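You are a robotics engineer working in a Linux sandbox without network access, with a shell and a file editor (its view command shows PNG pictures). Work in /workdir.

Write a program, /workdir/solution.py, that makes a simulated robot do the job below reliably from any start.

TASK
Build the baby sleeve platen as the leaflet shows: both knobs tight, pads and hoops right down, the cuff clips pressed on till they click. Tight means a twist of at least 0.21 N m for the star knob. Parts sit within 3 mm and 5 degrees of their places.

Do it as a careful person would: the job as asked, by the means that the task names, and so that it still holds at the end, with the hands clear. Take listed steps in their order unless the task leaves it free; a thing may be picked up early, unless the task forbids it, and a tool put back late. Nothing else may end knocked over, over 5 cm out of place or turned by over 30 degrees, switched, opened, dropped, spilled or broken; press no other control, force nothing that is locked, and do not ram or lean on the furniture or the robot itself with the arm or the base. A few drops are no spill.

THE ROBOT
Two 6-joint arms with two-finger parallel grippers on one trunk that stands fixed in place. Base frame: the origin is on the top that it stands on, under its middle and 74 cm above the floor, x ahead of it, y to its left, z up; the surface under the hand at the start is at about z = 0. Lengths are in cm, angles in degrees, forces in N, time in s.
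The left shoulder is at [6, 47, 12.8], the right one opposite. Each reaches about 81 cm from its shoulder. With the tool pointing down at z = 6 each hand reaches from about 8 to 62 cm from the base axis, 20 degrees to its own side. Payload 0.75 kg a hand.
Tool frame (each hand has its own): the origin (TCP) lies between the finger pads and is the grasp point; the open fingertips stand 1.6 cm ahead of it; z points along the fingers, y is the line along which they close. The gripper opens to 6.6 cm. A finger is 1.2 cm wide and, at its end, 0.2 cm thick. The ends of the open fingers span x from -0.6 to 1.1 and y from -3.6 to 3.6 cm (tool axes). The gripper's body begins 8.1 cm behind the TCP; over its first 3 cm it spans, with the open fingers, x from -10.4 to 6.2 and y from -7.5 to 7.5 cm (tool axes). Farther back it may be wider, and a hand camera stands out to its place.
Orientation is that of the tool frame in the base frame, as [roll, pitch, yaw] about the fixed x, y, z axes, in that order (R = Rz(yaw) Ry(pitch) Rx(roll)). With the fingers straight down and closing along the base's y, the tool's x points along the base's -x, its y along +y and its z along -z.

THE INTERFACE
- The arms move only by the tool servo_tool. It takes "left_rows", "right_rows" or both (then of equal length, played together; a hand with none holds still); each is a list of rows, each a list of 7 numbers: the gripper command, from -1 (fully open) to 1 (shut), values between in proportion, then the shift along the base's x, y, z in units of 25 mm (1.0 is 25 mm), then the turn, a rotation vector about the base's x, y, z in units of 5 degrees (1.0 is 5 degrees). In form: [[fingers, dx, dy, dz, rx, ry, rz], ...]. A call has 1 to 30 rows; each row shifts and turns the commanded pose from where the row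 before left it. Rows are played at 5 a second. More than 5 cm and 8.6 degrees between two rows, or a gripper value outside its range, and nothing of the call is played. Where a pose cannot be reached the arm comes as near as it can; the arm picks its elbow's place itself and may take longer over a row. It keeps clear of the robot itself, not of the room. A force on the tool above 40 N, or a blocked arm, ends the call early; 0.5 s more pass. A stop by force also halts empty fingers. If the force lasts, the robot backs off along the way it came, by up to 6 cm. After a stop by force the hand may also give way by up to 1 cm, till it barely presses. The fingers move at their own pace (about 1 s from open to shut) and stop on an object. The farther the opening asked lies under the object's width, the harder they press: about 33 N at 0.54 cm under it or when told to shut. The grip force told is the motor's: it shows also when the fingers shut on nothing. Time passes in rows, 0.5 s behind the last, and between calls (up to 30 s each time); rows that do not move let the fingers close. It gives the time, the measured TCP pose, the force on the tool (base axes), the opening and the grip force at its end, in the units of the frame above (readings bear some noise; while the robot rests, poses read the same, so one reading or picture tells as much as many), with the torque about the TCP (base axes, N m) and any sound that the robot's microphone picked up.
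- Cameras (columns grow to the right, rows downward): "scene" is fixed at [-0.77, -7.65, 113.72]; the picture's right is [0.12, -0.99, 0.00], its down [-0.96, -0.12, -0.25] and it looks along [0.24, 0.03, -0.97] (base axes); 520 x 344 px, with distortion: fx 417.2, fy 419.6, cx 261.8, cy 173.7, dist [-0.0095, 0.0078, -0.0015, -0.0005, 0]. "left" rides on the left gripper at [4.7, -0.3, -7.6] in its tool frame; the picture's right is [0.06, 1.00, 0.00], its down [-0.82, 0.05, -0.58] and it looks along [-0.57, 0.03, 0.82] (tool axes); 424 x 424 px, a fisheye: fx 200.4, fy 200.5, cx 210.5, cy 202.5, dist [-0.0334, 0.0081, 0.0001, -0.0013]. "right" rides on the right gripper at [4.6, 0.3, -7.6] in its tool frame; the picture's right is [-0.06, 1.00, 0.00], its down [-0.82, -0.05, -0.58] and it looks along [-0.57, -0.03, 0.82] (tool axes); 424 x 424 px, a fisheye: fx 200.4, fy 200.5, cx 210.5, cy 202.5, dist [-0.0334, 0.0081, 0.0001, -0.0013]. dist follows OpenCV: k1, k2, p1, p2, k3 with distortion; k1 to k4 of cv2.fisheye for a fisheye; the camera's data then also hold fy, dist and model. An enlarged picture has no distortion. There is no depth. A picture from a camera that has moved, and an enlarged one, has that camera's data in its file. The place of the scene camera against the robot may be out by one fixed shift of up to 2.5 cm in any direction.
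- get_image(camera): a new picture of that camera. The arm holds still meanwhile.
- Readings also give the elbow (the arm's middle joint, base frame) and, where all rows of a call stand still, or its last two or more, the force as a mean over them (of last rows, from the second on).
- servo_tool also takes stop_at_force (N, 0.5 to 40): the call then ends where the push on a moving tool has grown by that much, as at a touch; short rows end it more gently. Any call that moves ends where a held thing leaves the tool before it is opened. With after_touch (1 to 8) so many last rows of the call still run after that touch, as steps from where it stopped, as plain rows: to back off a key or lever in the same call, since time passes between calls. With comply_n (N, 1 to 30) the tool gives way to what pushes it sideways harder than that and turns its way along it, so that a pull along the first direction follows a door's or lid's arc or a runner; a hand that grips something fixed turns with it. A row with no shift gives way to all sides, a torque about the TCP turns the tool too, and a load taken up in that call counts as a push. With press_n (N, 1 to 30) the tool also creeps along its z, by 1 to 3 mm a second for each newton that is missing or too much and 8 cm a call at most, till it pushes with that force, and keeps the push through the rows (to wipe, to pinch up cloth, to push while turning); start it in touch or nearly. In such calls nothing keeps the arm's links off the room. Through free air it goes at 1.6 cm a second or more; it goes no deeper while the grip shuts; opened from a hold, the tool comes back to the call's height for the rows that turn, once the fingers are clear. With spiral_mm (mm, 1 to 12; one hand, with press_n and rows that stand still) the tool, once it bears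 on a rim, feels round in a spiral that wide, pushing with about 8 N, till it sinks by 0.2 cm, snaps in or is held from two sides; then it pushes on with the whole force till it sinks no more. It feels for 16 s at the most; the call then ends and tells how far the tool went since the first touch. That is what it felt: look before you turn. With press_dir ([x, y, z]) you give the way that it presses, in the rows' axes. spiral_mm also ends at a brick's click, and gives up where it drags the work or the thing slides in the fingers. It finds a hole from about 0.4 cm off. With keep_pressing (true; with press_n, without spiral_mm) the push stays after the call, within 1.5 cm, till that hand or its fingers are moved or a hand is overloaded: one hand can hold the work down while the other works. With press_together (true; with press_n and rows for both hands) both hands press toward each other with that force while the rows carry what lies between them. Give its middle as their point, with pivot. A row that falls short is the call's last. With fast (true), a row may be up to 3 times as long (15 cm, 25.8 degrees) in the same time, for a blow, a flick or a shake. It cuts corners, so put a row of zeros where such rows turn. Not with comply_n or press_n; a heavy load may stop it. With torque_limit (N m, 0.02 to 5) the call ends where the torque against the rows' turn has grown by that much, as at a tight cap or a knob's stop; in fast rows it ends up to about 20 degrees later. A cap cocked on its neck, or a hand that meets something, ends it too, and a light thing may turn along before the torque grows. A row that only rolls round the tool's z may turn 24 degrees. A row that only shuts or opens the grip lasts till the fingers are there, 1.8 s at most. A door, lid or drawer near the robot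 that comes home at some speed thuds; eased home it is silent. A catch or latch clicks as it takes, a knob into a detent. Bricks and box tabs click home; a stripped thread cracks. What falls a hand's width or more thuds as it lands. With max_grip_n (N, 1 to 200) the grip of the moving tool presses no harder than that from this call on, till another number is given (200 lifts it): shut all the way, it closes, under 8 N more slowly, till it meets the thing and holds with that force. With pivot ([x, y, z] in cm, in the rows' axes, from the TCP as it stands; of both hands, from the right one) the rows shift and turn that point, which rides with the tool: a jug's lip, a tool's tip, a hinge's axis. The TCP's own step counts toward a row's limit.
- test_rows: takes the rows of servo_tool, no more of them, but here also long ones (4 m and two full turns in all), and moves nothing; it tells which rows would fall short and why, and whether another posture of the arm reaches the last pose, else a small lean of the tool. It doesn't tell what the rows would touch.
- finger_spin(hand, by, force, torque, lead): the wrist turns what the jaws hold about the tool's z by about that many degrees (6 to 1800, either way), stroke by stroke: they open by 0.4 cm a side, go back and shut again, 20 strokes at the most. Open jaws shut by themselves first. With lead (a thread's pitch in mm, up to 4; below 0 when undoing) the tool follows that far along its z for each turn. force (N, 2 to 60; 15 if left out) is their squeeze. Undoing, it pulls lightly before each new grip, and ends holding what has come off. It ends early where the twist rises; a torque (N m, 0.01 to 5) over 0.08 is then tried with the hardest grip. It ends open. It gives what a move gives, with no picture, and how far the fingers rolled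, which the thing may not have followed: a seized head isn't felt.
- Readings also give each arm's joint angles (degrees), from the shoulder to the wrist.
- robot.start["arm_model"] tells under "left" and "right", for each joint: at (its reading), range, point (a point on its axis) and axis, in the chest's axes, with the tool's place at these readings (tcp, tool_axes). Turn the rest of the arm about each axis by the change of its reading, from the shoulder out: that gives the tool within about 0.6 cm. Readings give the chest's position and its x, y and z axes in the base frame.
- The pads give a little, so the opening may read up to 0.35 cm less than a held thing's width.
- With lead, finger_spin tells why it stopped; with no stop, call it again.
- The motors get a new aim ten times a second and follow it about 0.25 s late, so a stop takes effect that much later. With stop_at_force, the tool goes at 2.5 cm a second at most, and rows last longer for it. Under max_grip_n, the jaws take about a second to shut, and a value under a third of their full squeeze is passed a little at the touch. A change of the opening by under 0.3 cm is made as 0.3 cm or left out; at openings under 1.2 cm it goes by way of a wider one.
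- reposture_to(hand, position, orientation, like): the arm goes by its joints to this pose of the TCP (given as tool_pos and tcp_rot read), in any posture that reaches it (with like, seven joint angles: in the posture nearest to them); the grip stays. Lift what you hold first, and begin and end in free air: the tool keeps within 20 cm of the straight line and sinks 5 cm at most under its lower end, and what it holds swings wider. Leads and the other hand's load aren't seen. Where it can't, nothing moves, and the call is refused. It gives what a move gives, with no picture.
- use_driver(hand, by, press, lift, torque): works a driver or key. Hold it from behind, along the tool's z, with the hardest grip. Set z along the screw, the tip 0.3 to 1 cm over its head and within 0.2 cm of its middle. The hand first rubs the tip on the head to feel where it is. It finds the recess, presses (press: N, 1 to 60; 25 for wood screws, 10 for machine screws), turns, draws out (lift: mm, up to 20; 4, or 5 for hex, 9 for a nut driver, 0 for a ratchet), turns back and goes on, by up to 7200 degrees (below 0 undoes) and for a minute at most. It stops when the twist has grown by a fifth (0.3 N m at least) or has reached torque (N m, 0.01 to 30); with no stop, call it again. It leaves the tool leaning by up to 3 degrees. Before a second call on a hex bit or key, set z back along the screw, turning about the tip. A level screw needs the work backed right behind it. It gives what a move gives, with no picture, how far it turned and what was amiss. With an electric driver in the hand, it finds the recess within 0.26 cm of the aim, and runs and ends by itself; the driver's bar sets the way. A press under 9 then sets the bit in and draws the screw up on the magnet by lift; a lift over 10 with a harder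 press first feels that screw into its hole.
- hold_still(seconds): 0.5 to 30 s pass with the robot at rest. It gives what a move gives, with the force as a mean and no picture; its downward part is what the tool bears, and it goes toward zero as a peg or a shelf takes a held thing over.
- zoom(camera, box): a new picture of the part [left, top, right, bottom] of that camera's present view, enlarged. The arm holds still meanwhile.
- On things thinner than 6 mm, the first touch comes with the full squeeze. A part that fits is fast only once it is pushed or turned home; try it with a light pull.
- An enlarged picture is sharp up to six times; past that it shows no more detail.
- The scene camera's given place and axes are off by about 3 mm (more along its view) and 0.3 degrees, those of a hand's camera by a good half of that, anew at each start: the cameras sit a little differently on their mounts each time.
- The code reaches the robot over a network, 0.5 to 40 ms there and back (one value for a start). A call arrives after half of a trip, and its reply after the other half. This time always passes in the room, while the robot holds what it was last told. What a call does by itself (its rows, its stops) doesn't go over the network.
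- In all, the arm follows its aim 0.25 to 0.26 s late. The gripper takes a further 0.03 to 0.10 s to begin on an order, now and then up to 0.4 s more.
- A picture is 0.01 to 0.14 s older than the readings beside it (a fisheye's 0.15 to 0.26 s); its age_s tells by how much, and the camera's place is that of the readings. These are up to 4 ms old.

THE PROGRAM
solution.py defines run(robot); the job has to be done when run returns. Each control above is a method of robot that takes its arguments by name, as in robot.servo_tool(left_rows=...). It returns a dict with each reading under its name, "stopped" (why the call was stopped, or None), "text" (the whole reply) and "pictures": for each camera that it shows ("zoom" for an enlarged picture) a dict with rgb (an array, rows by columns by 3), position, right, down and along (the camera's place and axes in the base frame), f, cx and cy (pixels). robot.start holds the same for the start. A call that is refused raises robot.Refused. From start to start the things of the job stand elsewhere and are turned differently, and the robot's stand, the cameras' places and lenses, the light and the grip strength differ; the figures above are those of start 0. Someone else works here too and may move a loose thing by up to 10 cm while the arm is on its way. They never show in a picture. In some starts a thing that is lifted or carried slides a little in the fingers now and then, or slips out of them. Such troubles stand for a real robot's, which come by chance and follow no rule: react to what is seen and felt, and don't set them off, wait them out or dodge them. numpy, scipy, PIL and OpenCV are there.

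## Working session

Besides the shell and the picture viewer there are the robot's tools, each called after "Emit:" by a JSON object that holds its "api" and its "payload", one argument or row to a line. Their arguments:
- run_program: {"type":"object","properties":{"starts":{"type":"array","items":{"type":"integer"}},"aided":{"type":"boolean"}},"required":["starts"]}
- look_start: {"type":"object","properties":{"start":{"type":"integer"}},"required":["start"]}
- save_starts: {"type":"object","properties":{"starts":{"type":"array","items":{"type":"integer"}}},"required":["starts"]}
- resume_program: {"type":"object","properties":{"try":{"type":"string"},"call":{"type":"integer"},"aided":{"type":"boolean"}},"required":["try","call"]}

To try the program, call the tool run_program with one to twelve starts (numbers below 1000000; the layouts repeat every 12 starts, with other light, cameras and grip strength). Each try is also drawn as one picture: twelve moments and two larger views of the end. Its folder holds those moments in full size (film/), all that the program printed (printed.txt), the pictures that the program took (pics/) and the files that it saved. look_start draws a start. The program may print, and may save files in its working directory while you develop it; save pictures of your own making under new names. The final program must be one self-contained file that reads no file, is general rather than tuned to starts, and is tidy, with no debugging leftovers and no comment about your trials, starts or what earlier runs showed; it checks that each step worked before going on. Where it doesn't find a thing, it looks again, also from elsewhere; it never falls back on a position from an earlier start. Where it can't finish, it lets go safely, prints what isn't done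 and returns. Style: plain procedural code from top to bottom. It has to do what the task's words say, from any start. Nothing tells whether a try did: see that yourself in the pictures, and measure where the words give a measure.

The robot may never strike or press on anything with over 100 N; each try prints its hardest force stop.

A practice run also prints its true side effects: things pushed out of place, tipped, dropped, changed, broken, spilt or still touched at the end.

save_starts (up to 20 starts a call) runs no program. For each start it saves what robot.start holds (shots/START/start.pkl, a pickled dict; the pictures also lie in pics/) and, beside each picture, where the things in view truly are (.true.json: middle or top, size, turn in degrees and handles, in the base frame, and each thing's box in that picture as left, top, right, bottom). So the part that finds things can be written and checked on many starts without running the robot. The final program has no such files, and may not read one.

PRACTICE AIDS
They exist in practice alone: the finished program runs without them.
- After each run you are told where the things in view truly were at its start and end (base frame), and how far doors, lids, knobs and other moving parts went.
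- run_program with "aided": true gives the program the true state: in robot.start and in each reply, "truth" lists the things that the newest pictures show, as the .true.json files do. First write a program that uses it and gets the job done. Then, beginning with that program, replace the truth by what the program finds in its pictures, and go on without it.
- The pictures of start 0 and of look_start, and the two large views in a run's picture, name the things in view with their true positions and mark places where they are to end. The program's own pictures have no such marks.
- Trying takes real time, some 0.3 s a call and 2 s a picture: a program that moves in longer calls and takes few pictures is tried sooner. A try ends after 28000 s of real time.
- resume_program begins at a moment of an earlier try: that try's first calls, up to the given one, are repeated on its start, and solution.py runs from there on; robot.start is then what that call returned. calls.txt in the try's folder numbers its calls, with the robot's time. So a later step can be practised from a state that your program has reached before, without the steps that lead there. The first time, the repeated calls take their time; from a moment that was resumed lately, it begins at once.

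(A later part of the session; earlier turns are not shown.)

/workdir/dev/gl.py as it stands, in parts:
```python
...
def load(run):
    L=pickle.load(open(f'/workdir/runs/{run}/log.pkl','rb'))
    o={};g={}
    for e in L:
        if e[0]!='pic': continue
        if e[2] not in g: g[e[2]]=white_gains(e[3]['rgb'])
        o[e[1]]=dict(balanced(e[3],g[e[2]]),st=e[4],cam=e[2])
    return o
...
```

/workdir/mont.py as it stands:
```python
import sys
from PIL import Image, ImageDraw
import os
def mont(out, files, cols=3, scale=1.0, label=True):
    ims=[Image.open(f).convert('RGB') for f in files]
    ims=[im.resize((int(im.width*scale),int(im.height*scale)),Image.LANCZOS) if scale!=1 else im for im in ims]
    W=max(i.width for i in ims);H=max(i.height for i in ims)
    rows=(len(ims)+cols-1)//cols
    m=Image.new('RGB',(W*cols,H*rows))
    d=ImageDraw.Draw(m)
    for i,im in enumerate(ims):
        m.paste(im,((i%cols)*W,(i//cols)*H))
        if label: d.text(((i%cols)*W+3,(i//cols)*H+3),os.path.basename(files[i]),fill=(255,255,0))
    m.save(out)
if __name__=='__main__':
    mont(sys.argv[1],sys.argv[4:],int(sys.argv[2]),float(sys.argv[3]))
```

```bash
cd /workdir; cat src/20_vision.py src/30_arm.py
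```

```text
# ---------------------------------------------------------------- pictures

def project(pic, points):
    d = points - pic['position']
    x, y, z = d @ pic['right'], d @ pic['down'], d @ pic['along']
    k = pic.get('dist')
    if pic.get('model') == 'fisheye':
        r = np.hypot(x, y) + 1e-9
        t = np.arctan2(r, z)
        scale = t * (1 + k[0] * t ** 2 + k[1] * t ** 4 + k[2] * t ** 6 + k[3] * t ** 8) / r
        x, y = x * scale, y * scale
    else:
        z = np.maximum(z, 1e-3)
        x, y = x / z, y / z
        if k is not None:
            r2 = np.minimum(x * x + y * y, 2.0)
            scale = 1 + k[0] * r2 + k[1] * r2 ** 2 + k[4] * r2 ** 3
            x, y = (x * scale + 2 * k[2] * x * y + k[3] * (r2 + 2 * x * x),
                    y * scale + 2 * k[3] * x * y + k[2] * (r2 + 2 * y * y))
    return np.stack([pic['cx'] + pic['f'] * x, pic['cy'] + pic.get('fy', pic['f']) * y], -1) - 0.5


def in_view(pic, uv, margin=2.0):
    height, width = pic['rgb'].shape[:2]
    u, v = uv[..., 0], uv[..., 1]
    seen = (u > margin) & (u < width - 1 - margin) & (v > margin) & (v < height - 1 - margin)
    if pic.get('model') == 'fisheye':
        seen &= np.hypot(u - pic['cx'], v - pic['cy']) < 0.495 * width - margin
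    return seen


def hidden(eye, points, solids):
    """Which points lie behind one of the solids, seen from the eye."""
    if not len(solids) or not len(points):
        return np.zeros(len(points), bool)
    normals = solids[..., :3].reshape(-1, 3)
    room = (solids[..., 3].ravel() - normals @ eye)[None]
    rate = (points - eye) @ normals.T
    rate[np.abs(rate) < 1e-9] = 1e-9
    at = room / rate
    shape = (len(points),) + solids.shape[:2]
    enter = np.where(rate < 0, at, -9.0).reshape(shape).max(2)
    leave = np.where(rate > 0, at, 9.0).reshape(shape).min(2)
    return (np.maximum(enter, 0) < np.minimum(leave, 1)).any(1)


def table_colour(rgb):
    """Median colour of the teal top in a picture, or None."""
    f = rgb.reshape(-1, 3)[::7].astype(np.float32) + 1
    r, g, b = f.T
    teal = (g > 1.25 * r) & (b > 1.15 * r) & (b < 1.2 * g) & (b > 0.8 * g) & (g > 50)
    return np.median(f[teal], 0) if teal.sum() > 150 else None


def ramp(value, zero, one):
    return np.clip((value - zero) / (one - zero), 0, 1)


def likeness(rgb, colour):
    """How much white-balanced pixels look like the named colour, 0 to 1."""
    logs = np.log(np.maximum(rgb, 0) + 4)
    a, b = logs[..., 0] - logs[..., 1], logs[..., 2] - logs[..., 1]
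    if colour == 'blue':
        return ramp(b, 0.12, 0.28) * ramp(a, 0.2, 0.0)
    if colour == 'red':
        return ramp(a, 0.25, 0.55)
    if colour == 'green':
        return ramp(b, -0.18, -0.38) * ramp(a, -0.15, -0.3)
    if colour == 'yellow':
        return ramp(b, -0.45, -0.85) * ramp(a, -0.3, -0.12) * ramp(a, 0.6, 0.4)
    if colour == 'teal':
        return ramp(a, -0.2, -0.33) * ramp(np.abs(b), 0.28, 0.15)
    neutral = ramp(a, -0.32, -0.15) * ramp(a, 0.4, 0.22) * ramp(np.abs(b), 0.36, 0.22)
    if colour == 'black':
        return ramp(rgb[..., 1], 105, 80) * np.maximum(neutral, ramp(rgb[..., 1], 65, 50))
    return neutral * ramp(rgb[..., 1], 62, 85)


def balanced(pic, gains, robot=()):
    """The picture with a white-balanced copy of its pixels, and the robot's solids in its way."""
    return dict(pic, img=(pic['rgb'] * gains).astype(np.float32), robot=np.reshape(robot, (-1, 6, 4)))


def white_gains(rgb):
    table = table_colour(rgb)
    return np.ones(3) if table is None else np.array([0.64, 1.0, 1.0]) * table[1] / table


def sample(img, uv):
    uv = uv.astype(np.float32)
    return cv2.remap(img, uv[..., 0], uv[..., 1], cv2.INTER_LINEAR, borderMode=cv2.BORDER_REPLICATE)


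# ---------------------------------------------------------------- edge fitting

def seen_edges(pic, edges, T, solids):
    """Indices, places, pixels and outward picture normals of the edge points in view."""
    R = T[:3, :3]
    points = apply(T, edges[:, :3])
    to_eye = unit(pic['position'] - points)
    first = np.sum(to_eye * (edges[:, 6:9] @ R.T), 1)
    second = np.sum(to_eye * (edges[:, 9:12] @ R.T), 1)
    uv = project(pic, points)
    seen = np.where(edges[:, 12] % 2 == OUTLINE, (first > 0) != (second > 0), first > 0.15)
    seen &= (to_eye @ pic['along'] < -0.3) & in_view(pic, uv, 4)
    index = np.nonzero(seen)[0]
    index = index[~hidden(pic['position'], points[index], solids)]
    points, uv = points[index], uv[index]
    tangent = unit(project(pic, points + 0.01 * edges[index, 3:6] @ R.T) - uv)
    normal = np.c_[-tangent[:, 1], tangent[:, 0]]
    away = edges[index, 9:12] + edges[index, 6:9] * (edges[index, 12:13] % 2 == OUTLINE)
    outward = project(pic, points + 0.01 * away @ R.T) - uv
    normal *= np.where(np.sum(outward * normal, 1) < 0, -1, 1)[:, None]
    return index, points, uv, normal


def match_edges(pic, edges, colour, T, solids, reach):
    """Search across each visible edge point for the picture's edge, within reach (cm).

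    Gives the points' indices, the pixels found, the normals, the pixels per cm, and
    a mask of the points that found an edge."""
    index, points, uv, normal = seen_edges(pic, edges, T, solids)
    if not len(index):
        return index, uv, normal, np.zeros(0), np.zeros(0, bool)
    d = points - pic['position']
    scale = pic['f'] / (np.linalg.norm(d, axis=1) if pic.get('model') == 'fisheye' else d @ pic['along'])
    span = np.clip(reach * scale, 1.5, 45)[:, None]
    pitch = 0.5 if span.max() < 10 else 1.0
    offsets = np.arange(-np.ceil(span.max()) - 4, np.ceil(span.max()) + 4.1, pitch)
    across = uv[:, None] + offsets[None, :, None] * normal[:, None]
    tangent = np.c_[normal[:, 1], -normal[:, 0]][:, None]
    profile = sum(sample(pic['img'], across + k * tangent) for k in (-1.3, 0, 1.3)) / 3
    slope = np.linalg.norm(gaussian_filter1d(profile, 0.8 / pitch, axis=1, order=1, mode='nearest'), axis=2) / pitch
    own = likeness(profile, colour)
    shift = int(2.5 / pitch)
    inside, outside = np.roll(own, shift, 1), np.roll(own, -shift, 1)
    fitting = inside * (1.25 - outside)
    weight = np.where(edges[index, 12:13] >= POST, 0.8, fitting)
    peak = (slope >= np.roll(slope, 1, 1)) & (slope > np.roll(slope, -1, 1)) & (np.abs(offsets) <= span)
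    score = np.where(peak & (slope > 2.0), np.sqrt(slope), 0) * weight * np.exp(-0.6 * (offsets / span) ** 2)
    best = np.clip(score.argmax(1), 1, len(offsets) - 2)
    rows = np.arange(len(index))
    before, top, after = (slope[rows, best + k] for k in (-1, 0, 1))
    found = offsets[best] + pitch * np.clip(0.5 * (before - after) / np.minimum(before - 2 * top + after, -1e-6), -1, 1)
    return index, uv + found[:, None] * normal, normal, scale, score[rows, best] > 0.35


def edge_rows(pic, points, found, normal, origin):
    """Residuals (pixels) and their change with a step of the body about the origin."""
    uv = project(pic, points)
    slope = np.stack([np.sum((project(pic, points + 0.001 * e) - uv) * normal, 1) for e in np.eye(3)], 1) / 0.001
    return np.sum((found - uv) * normal, 1), np.hstack([slope, np.radians(np.cross(points - origin, slope))])


def fit_pose(pics, shapes, start, spread, blockers=(), reaches=(0.6, 0.3, 0.15, 0.08), prior=None):
    """Pose of a rigid group of shapes, given as (kind, pose within the group).

    spread is the prior's standard deviation along and about the base axes.  Gives the
    pose, its covariance, and the share and the number of the visible edge points that
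    agree with it."""
    prior = start if prior is None else prior
    stiff = np.diag(1 / np.asarray(spread, float) ** 2)
    blockers = np.reshape(blockers, (-1, 6, 4))
    T, info, share, count = start.copy(), stiff, 0.0, 0
    for reach in reaches:
        own = [placed(SHAPES[kind]['solids'], T @ S, -0.03) for kind, S in shapes]
        matches, visible = [], 0
        for pic, (kind, S) in itertools.product(pics, shapes):
            edges, solids = SHAPES[kind]['edges'], np.concatenate([pic['robot'], blockers, *own])
            index, found, normal, scale, ok = match_edges(pic, edges, SHAPES[kind]['colour'], T @ S, solids, reach)
            visible += len(index)
            if ok.any():
                matches.append((pic, apply(S, edges[index[ok], :3]), found[ok], normal[ok], scale[ok]))
        if not matches:
            return T, np.linalg.inv(stiff), 0.0, 0
        scale = np.concatenate([m[4] for m in matches])
        noise = np.hypot(0.25, 0.008 * scale)
        for tighten in (0.5, 0.3, 0.2, 0.12):
            parts = [edge_rows(pic, apply(T, p), found, normal, T[:3, 3]) for pic, p, found, normal, _ in matches]
            miss, rows = (np.concatenate(x) for x in zip(*parts))
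            width = np.maximum(1.5 * noise, tighten * reach * scale)
            weight = 1 / (1 + (miss / width) ** 2) ** 2 / np.maximum(noise, width / 3) ** 2 / 9
            info = stiff + rows.T @ (rows * weight[:, None])
            T = moved(T, np.linalg.solve(info, rows.T @ (weight * miss) + stiff @ gap(T, prior)))
        count = int(np.sum(np.abs(miss) < np.hypot(0.8, 0.035 * scale)))
        share = count / max(visible, 1)
    return T, np.linalg.inv(info), share, count


# ---------------------------------------------------------------- finding things

GRID = 0.3      # cell size of the views from above


def middle(kind):
    points = corners(kind).reshape(-1, 3)
    return (points.min(0) + points.max(0)) / 2


def laid(kind, T):
    """The nearest pose in which the part lies on the table."""
    rests = [rest @ pose(yaw=180 * k) for rest in SHAPES[kind]['rests'] for k in range(min(SHAPES[kind]['symmetry'], 2))]
    rest = max(rests, key=lambda R: round(R[2, :3] @ T[2, :3], 6))
    M = T[:3, :3] @ rest[:3, :3].T
    S = pose(yaw=np.degrees(np.arctan2(M[1, 0] - M[0, 1], M[0, 0] + M[1, 1]))) @ rest
    S[:2, 3] += (apply(T, middle(kind)) - apply(S, middle(kind)))[:2]
    return S


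def top_view(pics, low, high, height, blockers):
    """Colours of a level plane on a grid from low to high, and where they are known."""
    x, y = np.meshgrid(*(np.arange(a, b, GRID) for a, b in zip(low, high)), indexing='ij')
    points = np.stack([x, y, np.full_like(x, height)], -1)
    view, known = np.zeros(points.shape, np.float32), np.zeros(x.shape, bool)
    for pic in pics:
        uv = project(pic, points)
        seen = in_view(pic, uv) & ((points - pic['position']) @ pic['along'] > 1)
        view[seen] = sample(pic['img'], uv)[seen]
        known |= seen
    solids = np.concatenate([pics[0]['robot'], np.reshape(blockers, (-1, 6, 4))])
    known[::2, ::2] &= ~hidden(pics[0]['position'], points[::2, ::2].reshape(-1, 3), solids).reshape(x[::2, ::2].shape)
    return view, cv2.erode(known.astype(np.uint8), np.ones((2, 2), np.uint8)) > 0


def stencil(kind, T):
    """Weights for the part's footprint and for a band of ground round it, centred on the origin."""
    outline = apply(T, corners(kind))[..., :2] / GRID
    half = np.ceil(np.abs(outline).max((0, 1)) + 2.2 / GRID).astype(int)
    inside = np.zeros(2 * half + 1, np.uint8)
    for box in outline:
        cv2.fillConvexPoly(inside, cv2.convexHull(np.round((box + half)[:, ::-1] * 16).astype(np.int32)), 1, shift=4)
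    away = cv2.distanceTransform(1 - inside, cv2.DIST_L2, 3) * GRID
    return [(mask / mask.sum()).astype(np.float32) for mask in (inside, (away > 0.7) & (away < 2.0))]


def likely_poses(pics, kind, low, high, blockers, count):
    """Poses on the table at which the colours suit the part, best first."""
    shape = SHAPES[kind]
    view, known = top_view(pics, low, high, shape['boxes'][0, 4:].mean(), blockers)
    ground = np.maximum(likeness(view, 'teal'), likeness(view, 'blue') * (kind != 'base'))
    maps = [np.where(known, m, 0.45).astype(np.float32) for m in (likeness(view, shape['colour']), ground)]
    step = np.clip(60 / np.abs(shape['boxes']).max(), 4, 18)
    turns = [pose(yaw=yaw) @ rest for rest in shape['rests'] for yaw in np.arange(0, 360, step)]
    best, which = np.zeros(known.shape, np.float32), np.zeros(known.shape, int)
    for k, T in enumerate(turns):
        score = np.prod([cv2.filter2D(m, -1, w, borderType=cv2.BORDER_REPLICATE) for m, w in zip(maps, stencil(kind, T))], 0)
        which[score > best] = k
        best = np.maximum(best, score)
    found = []
    while len(found) < count and best.max() > (0.1 if kind == 'base' else 0.27):
        i, j = np.unravel_index(best.argmax(), best.shape)
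        found.append(pose(low[0] + i * GRID, low[1] + j * GRID) @ turns[which[i, j]])
        cv2.circle(best, (int(j), int(i)), int(max(2.5, 0.3 * np.abs(shape['boxes']).max()) / GRID), 0, -1)
    return found


def variants(kind, T):
    """Poses that look much like T from above."""
    centre = pose(*apply(T, middle(kind))[:2])
    yaws = (0, 24, 48) if kind == 'knob' else (0, 180)
    return [centre @ pose(yaw=yaw) @ inv(centre) @ T for yaw in yaws]


def find(pics, shapes, low, high, blockers, count, spread):
    """Up to count groups of these shapes that lie between low and high, as (share, pose), best first."""
    kind, fits = shapes[0][0], []
    for T in likely_poses(pics, kind, low, high, blockers, count + 3):
        tries = [fit_pose(pics, shapes, S, spread, blockers, (1.2, 0.6, 0.3, 0.15, 0.1)) for S in variants(kind, T)]
        T, _, share, number = max(tries, key=lambda fit: fit[2])
        if share > 0.45 and number > 20:
            fits.append((share, T))
    found = []
    for share, T in sorted(fits, key=lambda fit: -fit[0]):
        if all(size(apply(T, middle(kind)) - apply(S, middle(kind))) > 2.3 for _, S in found):
            found.append((share, T))
    return found[:count]


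# ---------------------------------------------------------------- arm kinematics
# Joints here are: swing, shoulder, elbow, forearm roll, wrist bend, tool roll.

HANDS = ('left', 'right')
SLACK = np.array([0.25, 0.55, 0.3, 0, 0, 0])     # half the play that friction gives a joint
INWARD, OUTWARD = 75.6, 50.0                              # how far an arm may swing
TOOL_AXES = np.array([[0.0, 0, 1], [0, 1, 0], [-1, 0, 0]])

now = {}        # the newest readings
arms = {}       # for each hand: its dimensions, commanded joints, grip and load


class Trouble(Exception):
    """A step did not work; the caller may look again and retry."""


def set_up_arm(hand):
    model = now['arm_model'][hand]
    points = np.array(model['point'] + [model['tcp']]) + now['chest position']
    upper = points[3] - points[1]
    outward = np.cross(model['axis'][1], UP)
    side = np.sign(points[1, 1])
    limits = np.array(model['range'])[[0, 1, 3, 4, 5, 6]] + [4.0, -4.0]
    limits[0] = sorted([-INWARD * side, OUTWARD * side])
    limits[2, 0], limits[3], limits[4, 0] = 25, [-80, 80], 8
    arms[hand] = dict(shoulder=points[1], upper=size(upper), fore=size(points[5] - points[3]),
                      tool=size(points[7] - points[5]), side=side, limits=limits, grip=-1.0, load=None,
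                      bend=np.degrees(np.arctan2(upper @ outward, upper[2])) - model['at'][1])
    arms[hand]['aim'] = joints(hand)


def about(axis, degrees):
    """Rotation matrices about the x, y or z axis (0, 1, 2) for an array of angles."""
    a = np.radians(degrees)
    i, j = (axis + 1) % 3, (axis + 2) % 3
    R = np.zeros(np.shape(a) + (3, 3))
    R[..., axis, axis] = 1
    R[..., i, i] = R[..., j, j] = np.cos(a)
    R[..., j, i], R[..., i, j] = np.sin(a), -np.sin(a)
    return R


def links(hand, q):
    """Elbow, wrist and tool pose at the joints q (or at an array of them)."""
    arm, q = arms[hand], np.asarray(q, float)
    swing = about(2, q[..., 0])
    elbow = arm['shoulder'] + arm['upper'] * (swing @ about(1, q[..., 1] + arm['bend']))[..., 2]
    fore = swing @ about(1, q[..., 1] + q[..., 2] - 90)
    wrist = elbow + arm['fore'] * fore[..., 0]
    T = np.zeros(q.shape[:-1] + (4, 4))
    T[..., :3, :3] = fore @ about(0, q[..., 3]) @ about(1, q[..., 4]) @ about(0, q[..., 5]) @ TOOL_AXES
    T[..., :3, 3] = wrist + arm['tool'] * T[..., :3, 2]
    T[..., 3, 3] = 1
    return elbow, wrist, T


def forward(hand, q):
    return links(hand, q)[2]


def backward(hand, T):
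    """Joints for a tool pose (or an array of them); out of reach, the elbow comes out straight."""
    arm = arms[hand]
    wrist = T[..., :3, 3] - arm['tool'] * T[..., :3, 2] - arm['shoulder']
    swing = np.degrees(np.arctan2(wrist[..., 1], wrist[..., 0]))
    out, far = np.hypot(wrist[..., 0], wrist[..., 1]), np.linalg.norm(wrist, axis=-1)
    cosine = (far ** 2 - arm['upper'] ** 2 - arm['fore'] ** 2) / (2 * arm['upper'] * arm['fore'])
    fold = np.arccos(np.clip(cosine, -1, 1))
    lead = np.arctan2(arm['fore'] * np.sin(fold), arm['upper'] + arm['fore'] * np.cos(fold))
    shoulder = np.degrees(np.arctan2(out, wrist[..., 2]) - lead) - arm['bend']
    elbow = np.degrees(fold) + arm['bend']
    fore = about(2, swing) @ about(1, shoulder + elbow - 90)
    W = np.swapaxes(fore, -1, -2) @ T[..., :3, :3] @ TOOL_AXES.T
    hand_joints = np.degrees([np.arctan2(W[..., 1, 0], -W[..., 2, 0]), np.arccos(np.clip(W[..., 0, 0], -1, 1)),
                              np.arctan2(W[..., 0, 1], W[..., 0, 2])])
    return np.stack([swing, shoulder, elbow, *hand_joints], -1)


def leeway(hand, q):
    """Degrees left to the nearest joint limit; negative beyond one or out of reach."""
    limits = arms[hand]['limits']
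    return np.minimum(q - limits[:, 0], limits[:, 1] - q).min(-1)


def read_pose(hand):
    roll, pitch, yaw = now[hand + '_tcp_rot']
    return pose(*now[hand + '_tool_pos'], yaw, pitch, roll)


def joints(hand):
    return backward(hand, read_pose(hand))


# ---------------------------------------------------------------- moving

def play(robot, hand, path, rest=1, **options):
    """Command the joints along the path, then rest so many rows.  Tells why it stopped."""
    arm = arms[hand]
    poses = forward(hand, np.vstack([arm['aim'], *path]))
    rows = [[arm['grip'], *(gap(a, b) / [2.5, 2.5, 2.5, 5, 5, 5]).tolist()] for a, b in zip(poses, poses[1:])]
    rows += [[arm['grip']] + [0.0] * 6] * rest
    for first in range(0, len(rows), 30):
        now.update(robot.servo_tool(**{hand + '_rows': rows[first:first + 30]}, **options))
        if now['stopped']:
            arm['aim'] = joints(hand)
            return now['stopped']
    if len(path):
        arm['aim'] = np.array(path[-1])
    return None


def paced(hand, waypoints, stride):
    """Joint steps through the waypoints that move the tool by at most stride cm, eased at both ends."""
    dense = np.vstack([waypoints[0]] + [np.linspace(a, b, 13)[1:] for a, b in zip(waypoints, waypoints[1:])])
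    poses = forward(hand, dense)
    steps = np.array([gap(a, b) for a, b in zip(poses, poses[1:])])
    effort = np.maximum(np.linalg.norm(steps[:, :3], axis=1) / stride, np.linalg.norm(steps[:, 3:], axis=1) / 7.5)
    done = np.r_[0, np.cumsum(effort + 1e-9)]
    n = int(np.ceil(done[-1] + (1.5 if done[-1] > 0.5 else 0)))
    speed = np.minimum(np.minimum(np.arange(n) + 1, n - np.arange(n)) / 2.5, 1)
    marks = np.cumsum(speed) / speed.sum() * done[-1]
    return np.stack([np.interp(marks, done, joint) for joint in dense.T], 1)


def drive(robot, hand, waypoints, stride=4.0, free=True, **options):
    """Take the joints through the waypoints, with the play taken up in the way they go.

    In free air what is left between command and reading is friction and sag, and is noted so."""
    arm, start = arms[hand], joints(hand)
    aims = [arm['aim']]
    for a, b in zip([start, *waypoints], waypoints):
        lag = np.sign(b - a) * SLACK * (np.abs(b - a) > 0.05)
        aims.append(b + lag)
    stopped = play(robot, hand, paced(hand, aims, stride), **options)
    if free and not stopped:
        q = joints(hand)
        went = np.abs(q - start) > 0.12
        noted = q + np.where(went, lag, arm['aim'] - q).clip(-SLACK, SLACK)
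        trust = np.where((SLACK > 0) | (np.abs(q - start).max() > 3), 1.0, 0.5)
        arm['aim'] = arm['aim'] + trust * (noted - arm['aim'])
    return stopped
```

```bash
cd /workdir; cat dev/gl.py dev/xl.py dev/t_find.py dev/e6.py dev/e8.py; ls runs runs/017_start1 shots/0 shots/0/pics; cat shots/0/pics/*scene.true.json | head -60
```

```text
import pickle,sys,glob
_src=''.join(open(f).read() for f in sorted(glob.glob('/workdir/src/[0-9]*.py')))
exec(compile(_src,'/workdir/dev/_all.py','exec'))
open('/workdir/dev/_all.py','w').write(_src)
if 'SHAPES' not in globals(): SHAPES={}
from scipy.optimize import least_squares
np.set_printoptions(suppress=True,precision=2,linewidth=200)
def load(run):
    L=pickle.load(open(f'/workdir/runs/{run}/log.pkl','rb'))
    o={};g={}
    for e in L:
        if e[0]!='pic': continue
        if e[2] not in g: g[e[2]]=white_gains(e[3]['rgb'])
        o[e[1]]=dict(balanced(e[3],g[e[2]]),st=e[4],cam=e[2])
    return o
def group(pics,name,fish=True):
    return [p for n,p in pics.items() if n.startswith(name+'_') or (fish and n==name)]
def draw(p,shapes,T,sc=1.5,blockers=(),im=None,reach=.1):
    if im is None: im=cv2.resize(p['rgb'][:,:,::-1],None,fx=sc,fy=sc,interpolation=cv2.INTER_CUBIC)
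    solids=np.concatenate([p['robot'],np.reshape(blockers,(-1,6,4))]+[placed(SHAPES[k]['solids'],T@S,-.03) for k,S in shapes])
    for k,S in shapes:
        i,pt,uv,n=seen_edges(p,SHAPES[k]['edges'],T@S,solids)
        i,f,n,s,ok=match_edges(p,SHAPES[k]['edges'],SHAPES[k]['colour'],T@S,solids,reach)
        good=ok&(np.linalg.norm(f-uv,axis=1)<np.hypot(.8,.035*s))
        for u,g in zip(uv,good):
            cv2.circle(im,(int(((u[0]+.5)*sc-.5)*16),int(((u[1]+.5)*sc-.5)*16)),14,(0,255,255) if g else (255,0,255),-1,cv2.LINE_AA,4)
    return im
def sheet(ims,cols,name='/workdir/m.png'):
    H=max(i.shape[0] for i in ims);W=max(i.shape[1] for i in ims)
    m=np.zeros((H*((len(ims)+cols-1)//cols),W*cols,3),np.uint8)
    for k,i in enumerate(ims): m[k//cols*H:][:i.shape[0],k%cols*W:k%cols*W+i.shape[1]]=i
    cv2.imwrite(name,m)
def bundle(kind,make,par,free,groups,reaches,spread=(1,1,1,3,3,3),verbose=True):
    """groups: [T,pics,Tprior]; make(par)->edges with constant count"""
    par=dict(par)
    for reach in reaches:
        SHAPES[kind]['edges']=E=make(par);obs=[]
        for gi,g in enumerate(groups):
            for p in g[1]:
                i,f,n,s,ok=match_edges(p,E,SHAPES[kind]['colour'],g[0],placed(SHAPES[kind]['solids'],g[0],-.03),reach)
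                if ok.any(): obs.append((gi,p,i[ok],f[ok],n[ok],np.hypot(.25,max(.006,reach/8)*s[ok])))
        nf=len(free);D=[]
        for k in free:
            E2=make({**par,k:par[k]+1e-5})
            if len(E2)!=len(E): E2=2*E-make({**par,k:par[k]-1e-5})
            D.append((E2-E)/1e-5)
        def res(x):
            E2=E+sum(x[i]*D[i] for i in range(nf))
            Ts=[moved(g[0],x[nf+6*i:][:6]) for i,g in enumerate(groups)]
            o=[np.sum((project(p,apply(Ts[gi],E2[i,:3]))-f)*n,1)/sg for gi,p,i,f,n,sg in obs]
            return np.concatenate(o+[x[:nf]/.3]+[gap(T,g[2])/spread for T,g in zip(Ts,groups)])
        sol=least_squares(res,np.zeros(nf+6*len(groups)),loss='cauchy',max_nfev=12,diff_step=None,x_scale=.1)
        for i,k in enumerate(free): par[k]+=sol.x[i]
        for i,g in enumerate(groups): g[0]=moved(g[0],sol.x[nf+6*i:][:6])
    sd=np.sqrt(np.diag(np.linalg.pinv(sol.jac.T@sol.jac)))
    if verbose: print(' '.join('%s=%.3f(%.3f)'%(k,par[k],sd[i]) for i,k in enumerate(free)),'med',np.median(abs(sol.fun)).round(2))
    SHAPES[kind]['edges']=make(par)
    return par
def scaled(E,**kw): return E
import pickle
LOG=[]
def down(x,y,z,yaw,tilt=0):
    return pose(x,y,z,yaw)@pose(roll=180)@pose(pitch=tilt)
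def xgo(robot,h,T,n=2,via=None):
    q=backward(h,T)
    assert leeway(h,q)>0,(q,)
    w=[q]
    if via:
        A=read_pose(h);w=[backward(h,raised(A,max(0,via-A[2,3]))),backward(h,raised(T,max(0,via-T[2,3]))),q]
    for i in range(n):
        s=drive(robot,h,w);w=[q]
        if s: print('STOP',s)
def snap(robot,cam,name,box=None):
    r=robot.get_image(camera=cam) if box is None else robot.zoom(camera=cam,box=[int(b) for b in box])
    p=r['pictures'][cam if box is None else 'zoom']
    LOG.append(('pic',name,cam,p,{k:v for k,v in now.items() if k not in('pictures','text','truth')},r.get('truth')))
    cv2.imwrite(name+'.png',p['rgb'][:,:,::-1])
    return p
def zat(robot,h,name,p,P,w):
    u,v=np.clip(project(p,np.array(P,float)),w/2,424-w/2)
    return snap(robot,h,name,[u-w/2,v-w/2,u+w/2,v+w/2])
def save():
    pickle.dump(LOG,open('log.pkl','wb'))
np.set_printoptions(suppress=True,precision=2,linewidth=200)
from gl import *
import time,json
ims=[]
for run in sys.argv[1:]:
    P=load(run);pics=group(P,'s1');t=time.time()
    block_=[];im=cv2.resize(pics[0]['rgb'][:,:,::-1],None,fx=1.7,fy=1.7)
    for kind,n in (('base',1),('leaflet',1),('bed',2),('hoop',2),('riser',2),('bar',1),('pad',2),('knob',2),('clip',2)):
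        z=1.5 if kind=='base' else .3
        F=find(pics,[(kind,pose())],(-14,-66),(76,66),block_,n+(kind!='base'),(1,1,z,.3,.3,10))
        print(kind,['%.2f %s %.0f l%.0f'%(s,apply(T,middle(kind)).round(1),heading(T),lean(T)) for s,T in F],round(time.time()-t,1))
        for s,T in F[:n]:
            draw(pics[0],[(kind,pose())],T,1.7,im=im)
            block_+=list(placed(SHAPES[kind]['solids'],T))
        if kind=='base':
            for p in pics: p['position']=p['position']-[0,0,F[0][1][2,3]]
    ims.append(im)
sheet(ims,2)
def trimmed(h,T,point):
    q=backward(h,T);q[[0,2]]=joints(h)[[0,2]];use=[1,3,4,5]
    for _ in range(2):
        F=forward(h,q+np.vstack([np.zeros(6),np.eye(6)[use]*.01]))
        e=np.array([np.r_[apply(T,point)-apply(S,point),gap(S,T)[5]] for S in F])
        q[use]+=np.linalg.solve((e[0]-e[1:]).T/.01,e[0])
    return q
def run(robot):
    now.update(robot.start)
    for h in HANDS: set_up_arm(h)
    rng=np.random.default_rng(0);pt=np.array([4.5,0,2.])
    for h,T0 in (('left',down(24,8,14,120)),('right',down(28,-3,12,200))):
        xgo(robot,h,T0,1);A=[]
        err=lambda T:(apply(read_pose(h),pt)-apply(T,pt))*10
        for k in range(14):
            T=moved(T0,rng.normal(size=6)*[.3,.3,.3,.5,.5,.5]);goal=backward(h,T)
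            for n in range(4):
                drive(robot,h,[goal],rest=0)
                if np.abs(joints(h)-goal)[[0,2]].max()<.25: break
            es=[err(T)]
            for i in range(2):
                drive(robot,h,[trimmed(h,T,pt)],rest=0);es.append(err(T))
            T=raised(T,-.4);drive(robot,h,[trimmed(h,T,pt)],rest=0);es.append(err(T))
            A.append(es);print(n,np.hypot(*np.array(es)[:,:2].T).round(1),es[-1].round(1),gap(T,read_pose(h))[3:].round(1))
        print(np.sqrt((np.array(A)**2).mean(0)))
        xgo(robot,h,down(35,47*arms[h]['side'],20,180),1)
def run(robot):
    now.update(robot.start)
    for h in HANDS: set_up_arm(h)
    for n,q in enumerate(([0,-45,118,0,107,0],[0,-5,75,0,110,0])):
        for h in HANDS:
            a=joints(h);drive(robot,h,[np.r_[a[0],q[1:]],np.array(q,float)]);print(links(h,joints(h))[1],now[h+'_tool_pos'],now['stopped'])
        play(robot,h,[],rest=1)
        p=snap(robot,'scene','s%d'%n)
        uv=project(p,np.array([[x,y,0.] for x in(-8,62) for y in(-60,60)]));lo=np.maximum(uv.min(0),0);hi=np.minimum(uv.max(0),[520,344]);w=np.array([150,100])
        m=np.ceil((hi-lo-10)/(w-10)).astype(int)
        for i,u in enumerate(np.linspace(lo[0],hi[0]-w[0],m[0])):
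            for j,v in enumerate(np.linspace(lo[1],hi[1]-w[1],m[1])): snap(robot,'scene','s%d_%d%d'%(n,i,j),[u,v,u+w[0],v+w[1]])
    for h in HANDS: snap(robot,h,'f'+h);snap(robot,h,'f'+h+'_0',[110,110,310,310])
    save()
runs:
002_start11
003_start11
004_start0
005_start0
006_start0
007_start0
008_start0
009_start0
010_start9
011_start0
012_start0
012_start5
013_start0
014_start0
015_start0
016_start0
017_start1
017_start4
017_start9

runs/017_start1:
calls.txt
film
film.png
fleft.png
fleft_0.png
fright.png
fright_0.png
log.pkl
pics
printed.txt
s0.png
s0_00.png
s0_01.png
s0_02.png
s0_10.png
s0_11.png
s0_12.png
s0_20.png
s0_21.png
s0_22.png
s1.png
s1_00.png
s1_01.png
s1_02.png
s1_10.png
s1_11.png
s1_12.png
s1_20.png
s1_21.png
s1_22.png
solution.py

shots/0:
pics
start.pkl

shots/0/pics:
000_left.json
000_left.png
000_left.true.json
000_right.json
000_right.png
000_right.true.json
000_scene.json
000_scene.png
000_scene.true.json
{"time_s": 0.0, "things": [{"name": "platen base", "centre": [20.5, -1.9, 3.2], "size": [21.5, 15.0, 6.4], "yaw": 94.0, "tilt": 0, "foot_top_z": [0.0, 6.4], "box": [206, 171, 288, 229]}, {"name": "bed riser", "centre": [28.1, 26.2, 1.5], "size": [19.0, 2.8, 3.0], "yaw": -87.0, "tilt": 0, "foot_top_z": [0.0, 3.0], "box": [114, 152, 186, 169]}, {"name": "sleeve bed", "centre": [18.5, 25.5, 0.8], "size": [26.2, 6.4, 1.6], "yaw": -81.0, "tilt": 0, "foot_top_z": [0.0, 1.6], "box": [100, 183, 195, 209]}, {"name": "bed pad", "centre": [44.2, 3.2, 0.5], "size": [14.0, 3.0, 0.9], "yaw": -171.0, "tilt": 0, "foot_top_z": [0.0, 0.9], "box": [234, 94, 246, 141]}, {"name": "small hoop", "centre": [44.4, 30.7, 0.7], "size": [16.8, 5.8, 1.3], "yaw": 171.0, "tilt": 0, "foot_top_z": [0.0, 1.3], "box": [128, 77, 164, 134]}, {"name": "bed riser", "centre": [1.6, -26.8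, 1.5], "size": [19.0, 2.8, 3.0], "yaw": -70.0, "tilt": 0, "foot_top_z": [0.0, 3.0], "box": [296, 267, 371, 296]}, {"name": "sleeve bed", "centre": [23.1, -33.6, 0.8], "size": [26.2, 6.4, 1.6], "yaw": -85.0, "tilt": 0, "foot_top_z": [0.0, 1.6], "box": [315, 191, 412, 216]}, {"name": "bed pad", "centre": [34.9, -15.5, 0.5], "size": [14.0, 3.0, 0.9], "yaw": -100.0, "tilt": 0, "foot_top_z": [0.0, 0.9], "box": [277, 143, 327, 166]}, {"name": "small hoop", "centre": [38.7, -35.5, 0.7], "size": [16.8, 5.8, 1.3], "yaw": 175.0, "tilt": 0, "foot_top_z": [0.0, 1.3], "box": [360, 121, 388, 180]}, {"name": "bridge bar", "centre": [42.7, -18.2, 0.5], "size": [2.4, 12.4, 1.0], "yaw": -180.0, "tilt": 0, "foot_top_z": [0.0, 1.0], "box": [292, 123, 336, 137]}, {"name": "cuff clip", "centre": [34.6, 42.1, 0.8], "size": [1.6, 5.2, 2.8], "yaw": -172.0, "tilt": 90, "foot_top_z": [0.0, 1.6], "box": [91, 127, 111, 138]}, {"name": "star knob", "centre": [46.5, 46.5, 1.2], "size": [2.9, 2.9, 2.3], "yaw": -146.0, "tilt": 0, "foot_top_z": [0.0, 2.3], "box": [87, 86, 99, 97]}, {"name": "cuff clip", "centre": [38.8, -48.4, 0.8], "size": [1.6, 5.2, 2.8], "yaw": -112.0, "tilt": 90, "foot_top_z": [0.0, 1.6], "box": [411, 144, 426, 164]}, {"name": "star knob", "centre": [44.9, -48.5, 1.2], "size": [2.9, 2.9, 2.3], "yaw": -3.0, "tilt": 0, "foot_top_z": [0.0, 2.3], "box": [417, 128, 428, 139]}, {"name": "folded teal shirt", "centre": [36.2, 89.7, 6.5], "size": [20.3, 20.4, 2.6], "yaw": -90.0, "tilt": 0, "foot_top_z": [5.0, 8.0]}]}
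```

View /workdir/start0/pics/000_scene.png

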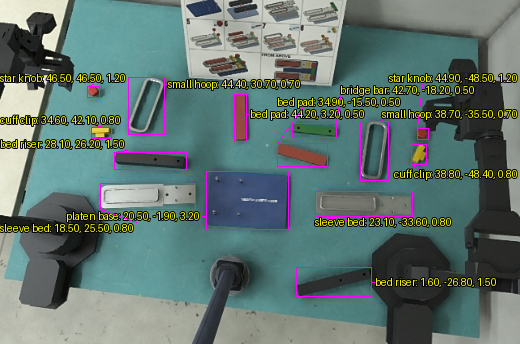

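```bash
cd /workdir; cp m.png m_det.png; python3 mont.py m2.png 3 1.2 shots/{0,1,2,3,4,5,6,7,8,9,10,11}/pics/000_scene.png; python3 - <<'E'
import json
for k in range(12):
    T=json.load(open(f'shots/{k}/pics/000_scene.true.json'))['things']
    print(k,' | '.join('%s %.0f,%.0f/%.0f%s'%(t['name'].split()[-1][:3],t['centre'][0],t['centre'][1],t['yaw'],'*' if t['tilt'] else '') for t in T))
E
```

```text
0 bas 20,-2/94 | ris 28,26/-87 | bed 18,26/-81 | pad 44,3/-171 | hoo 44,31/171 | ris 2,-27/-70 | bed 23,-34/-85 | pad 35,-16/-100 | hoo 39,-36/175 | bar 43,-18/-180 | cli 35,42/-172* | kno 46,46/-146 | cli 39,-48/-112* | kno 45,-48/-3 | shi 36,90/-90
1 bas 20,7/40 | ris 30,34/-103 | bed 11,29/175 | pad 39,15/-90 | hoo 43,33/-129 | ris 28,-18/-66 | bed 11,-26/122 | pad 37,-3/-91 | hoo 41,-23/93 | bar 46,1/163 | cli 21,50/50* | kno 42,48/-125 | cli 28,-35/79* | lea 63,10/-90
2 bas 24,-4/-88 | ris 29,20/-87 | bed 15,25/57 | pad 37,1/-92 | hoo 47,16/-86 | ris 4,-25/-106 | bed 23,-34/-102 | pad 43,-21/-125 | hoo 52,-38/-166 | bar 44,-2/4 | cli 33,39/-116 | kno 44,36/16 | cli 34,-42/95* | kno 41,-55/36 | lea 67,-3/-90
3 bas 23,2/-7 | ris 32,22/-91 | bed 18,30/-103 | pad 41,2/-67 | hoo 40,28/-99 | ris 28,-28/-82 | bed 8,-22/109 | pad 52,-11/92 | hoo 43,-26/-12 | bar 49,5/173 | cli 29,40/53* | kno 33,47/-167 | cli 22,-46/156* | kno 41,-37/0 | lea 66,-7/-92
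4 bas 23,5/-86 | ris 46,33/-106 | bed 3,23/114 | pad 49,12/-97 | hoo 29,35/-102 | ris 29,-23/-85 | bed 9,-28/-52 | pad 46,-15/86 | hoo 36,-21/-91 | bar 38,16/-178 | cli 25,48/64* | kno 42,47/174 | cli 25,-42/157* | kno 60,-28/-18 | lea 65,4/-92
5 bas 26,2/-90 | ris 31,30/-100 | bed 13,27/57 | pad 36,9/-89 | hoo 50,30/84 | ris 30,-20/-96 | bed 20,-24/-92 | pad 45,-8/55 | hoo 45,-26/179 | bar 46,9/-29 | cli 23,50/-135* | kno 33,44/-3 | cli 31,-34/153* | kno 39,-39/10 | lea 66,-4/-92
6 bas 21,-6/2 | ris 23,9/-152 | bed 11,30/156 | pad 39,8/-84 | hoo 46,25/170 | ris 30,-27/-90 | bed 12,-30/175 | pad 45,-17/7 | hoo 39,-32/68 | bar 42,-9/-116 | cli 32,44/17* | kno 33,32/-65 | cli 28,-40/-71* | kno 35,-45/59 | shi 36,90/-90
7 bas 20,2/122 | ris 7,26/112 | bed 23,32/-93 | pad 43,14/-87 | hoo 39,34/-146 | ris 44,-26/-83 | bed 14,-27/-51 | pad 36,-5/-90 | hoo 33,-23/-91 | bar 45,-7/-22 | cli 47,51/-61* | kno 34,49/-142 | cli 28,-41/177* | kno 46,-41/158 | lea 61,2/-90
8 bas 26,4/-87 | ris 48,22/-82 | bed 8,29/-130 | pad 28,26/-98 | hoo 39,33/-94 | ris 28,-20/-63 | bed 12,-24/116 | pad 38,-2/-90 | hoo 55,-25/-54 | bar 45,4/20 | cli 28,40/-53* | kno 58,36/55 | cli 35,-41/-43* | kno 27,-42/5 | lea 63,7/-87
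9 bas 24,-0/-87 | ris 9,5/-92 | bed 8,29/19 | pad 37,9/-85 | hoo 44,19/92 | ris 26,-29/-78 | bed 7,-22/-107 | pad 45,-12/6 | hoo 40,-28/-112 | bar 45,-6/78 | cli 35,24/42* | kno 25,36/129 | cli 27,-47/-32* | kno 46,-50/-47 | lea 66,-2/-93
10 bas 26,-1/-94 | ris 9,19/88 | bed 24,29/-92 | pad 46,9/120 | hoo 51,31/107 | ris 19,-25/-71 | bed 4,-23/75 | pad 38,-12/-90 | hoo 46,-35/-122 | bar 43,-17/-5 | cli 35,37/172* | kno 37,27/-173 | cli 39,-52/-38* | kno 22,-42/179 | shi 36,90/-90
11 bas 17,3/108 | ris 30,29/-84 | bed 20,32/-99 | pad 32,2/-86 | hoo 42,30/-145 | ris 45,-15/-76 | bed 50,-41/-97 | pad 38,-7/-90 | hoo 31,-25/-88 | bar 47,5/-141 | cli 43,47/-92* | kno 32,43/140 | cli 14,-36/34* | kno 38,-50/32 | lea 66,5/-89
```

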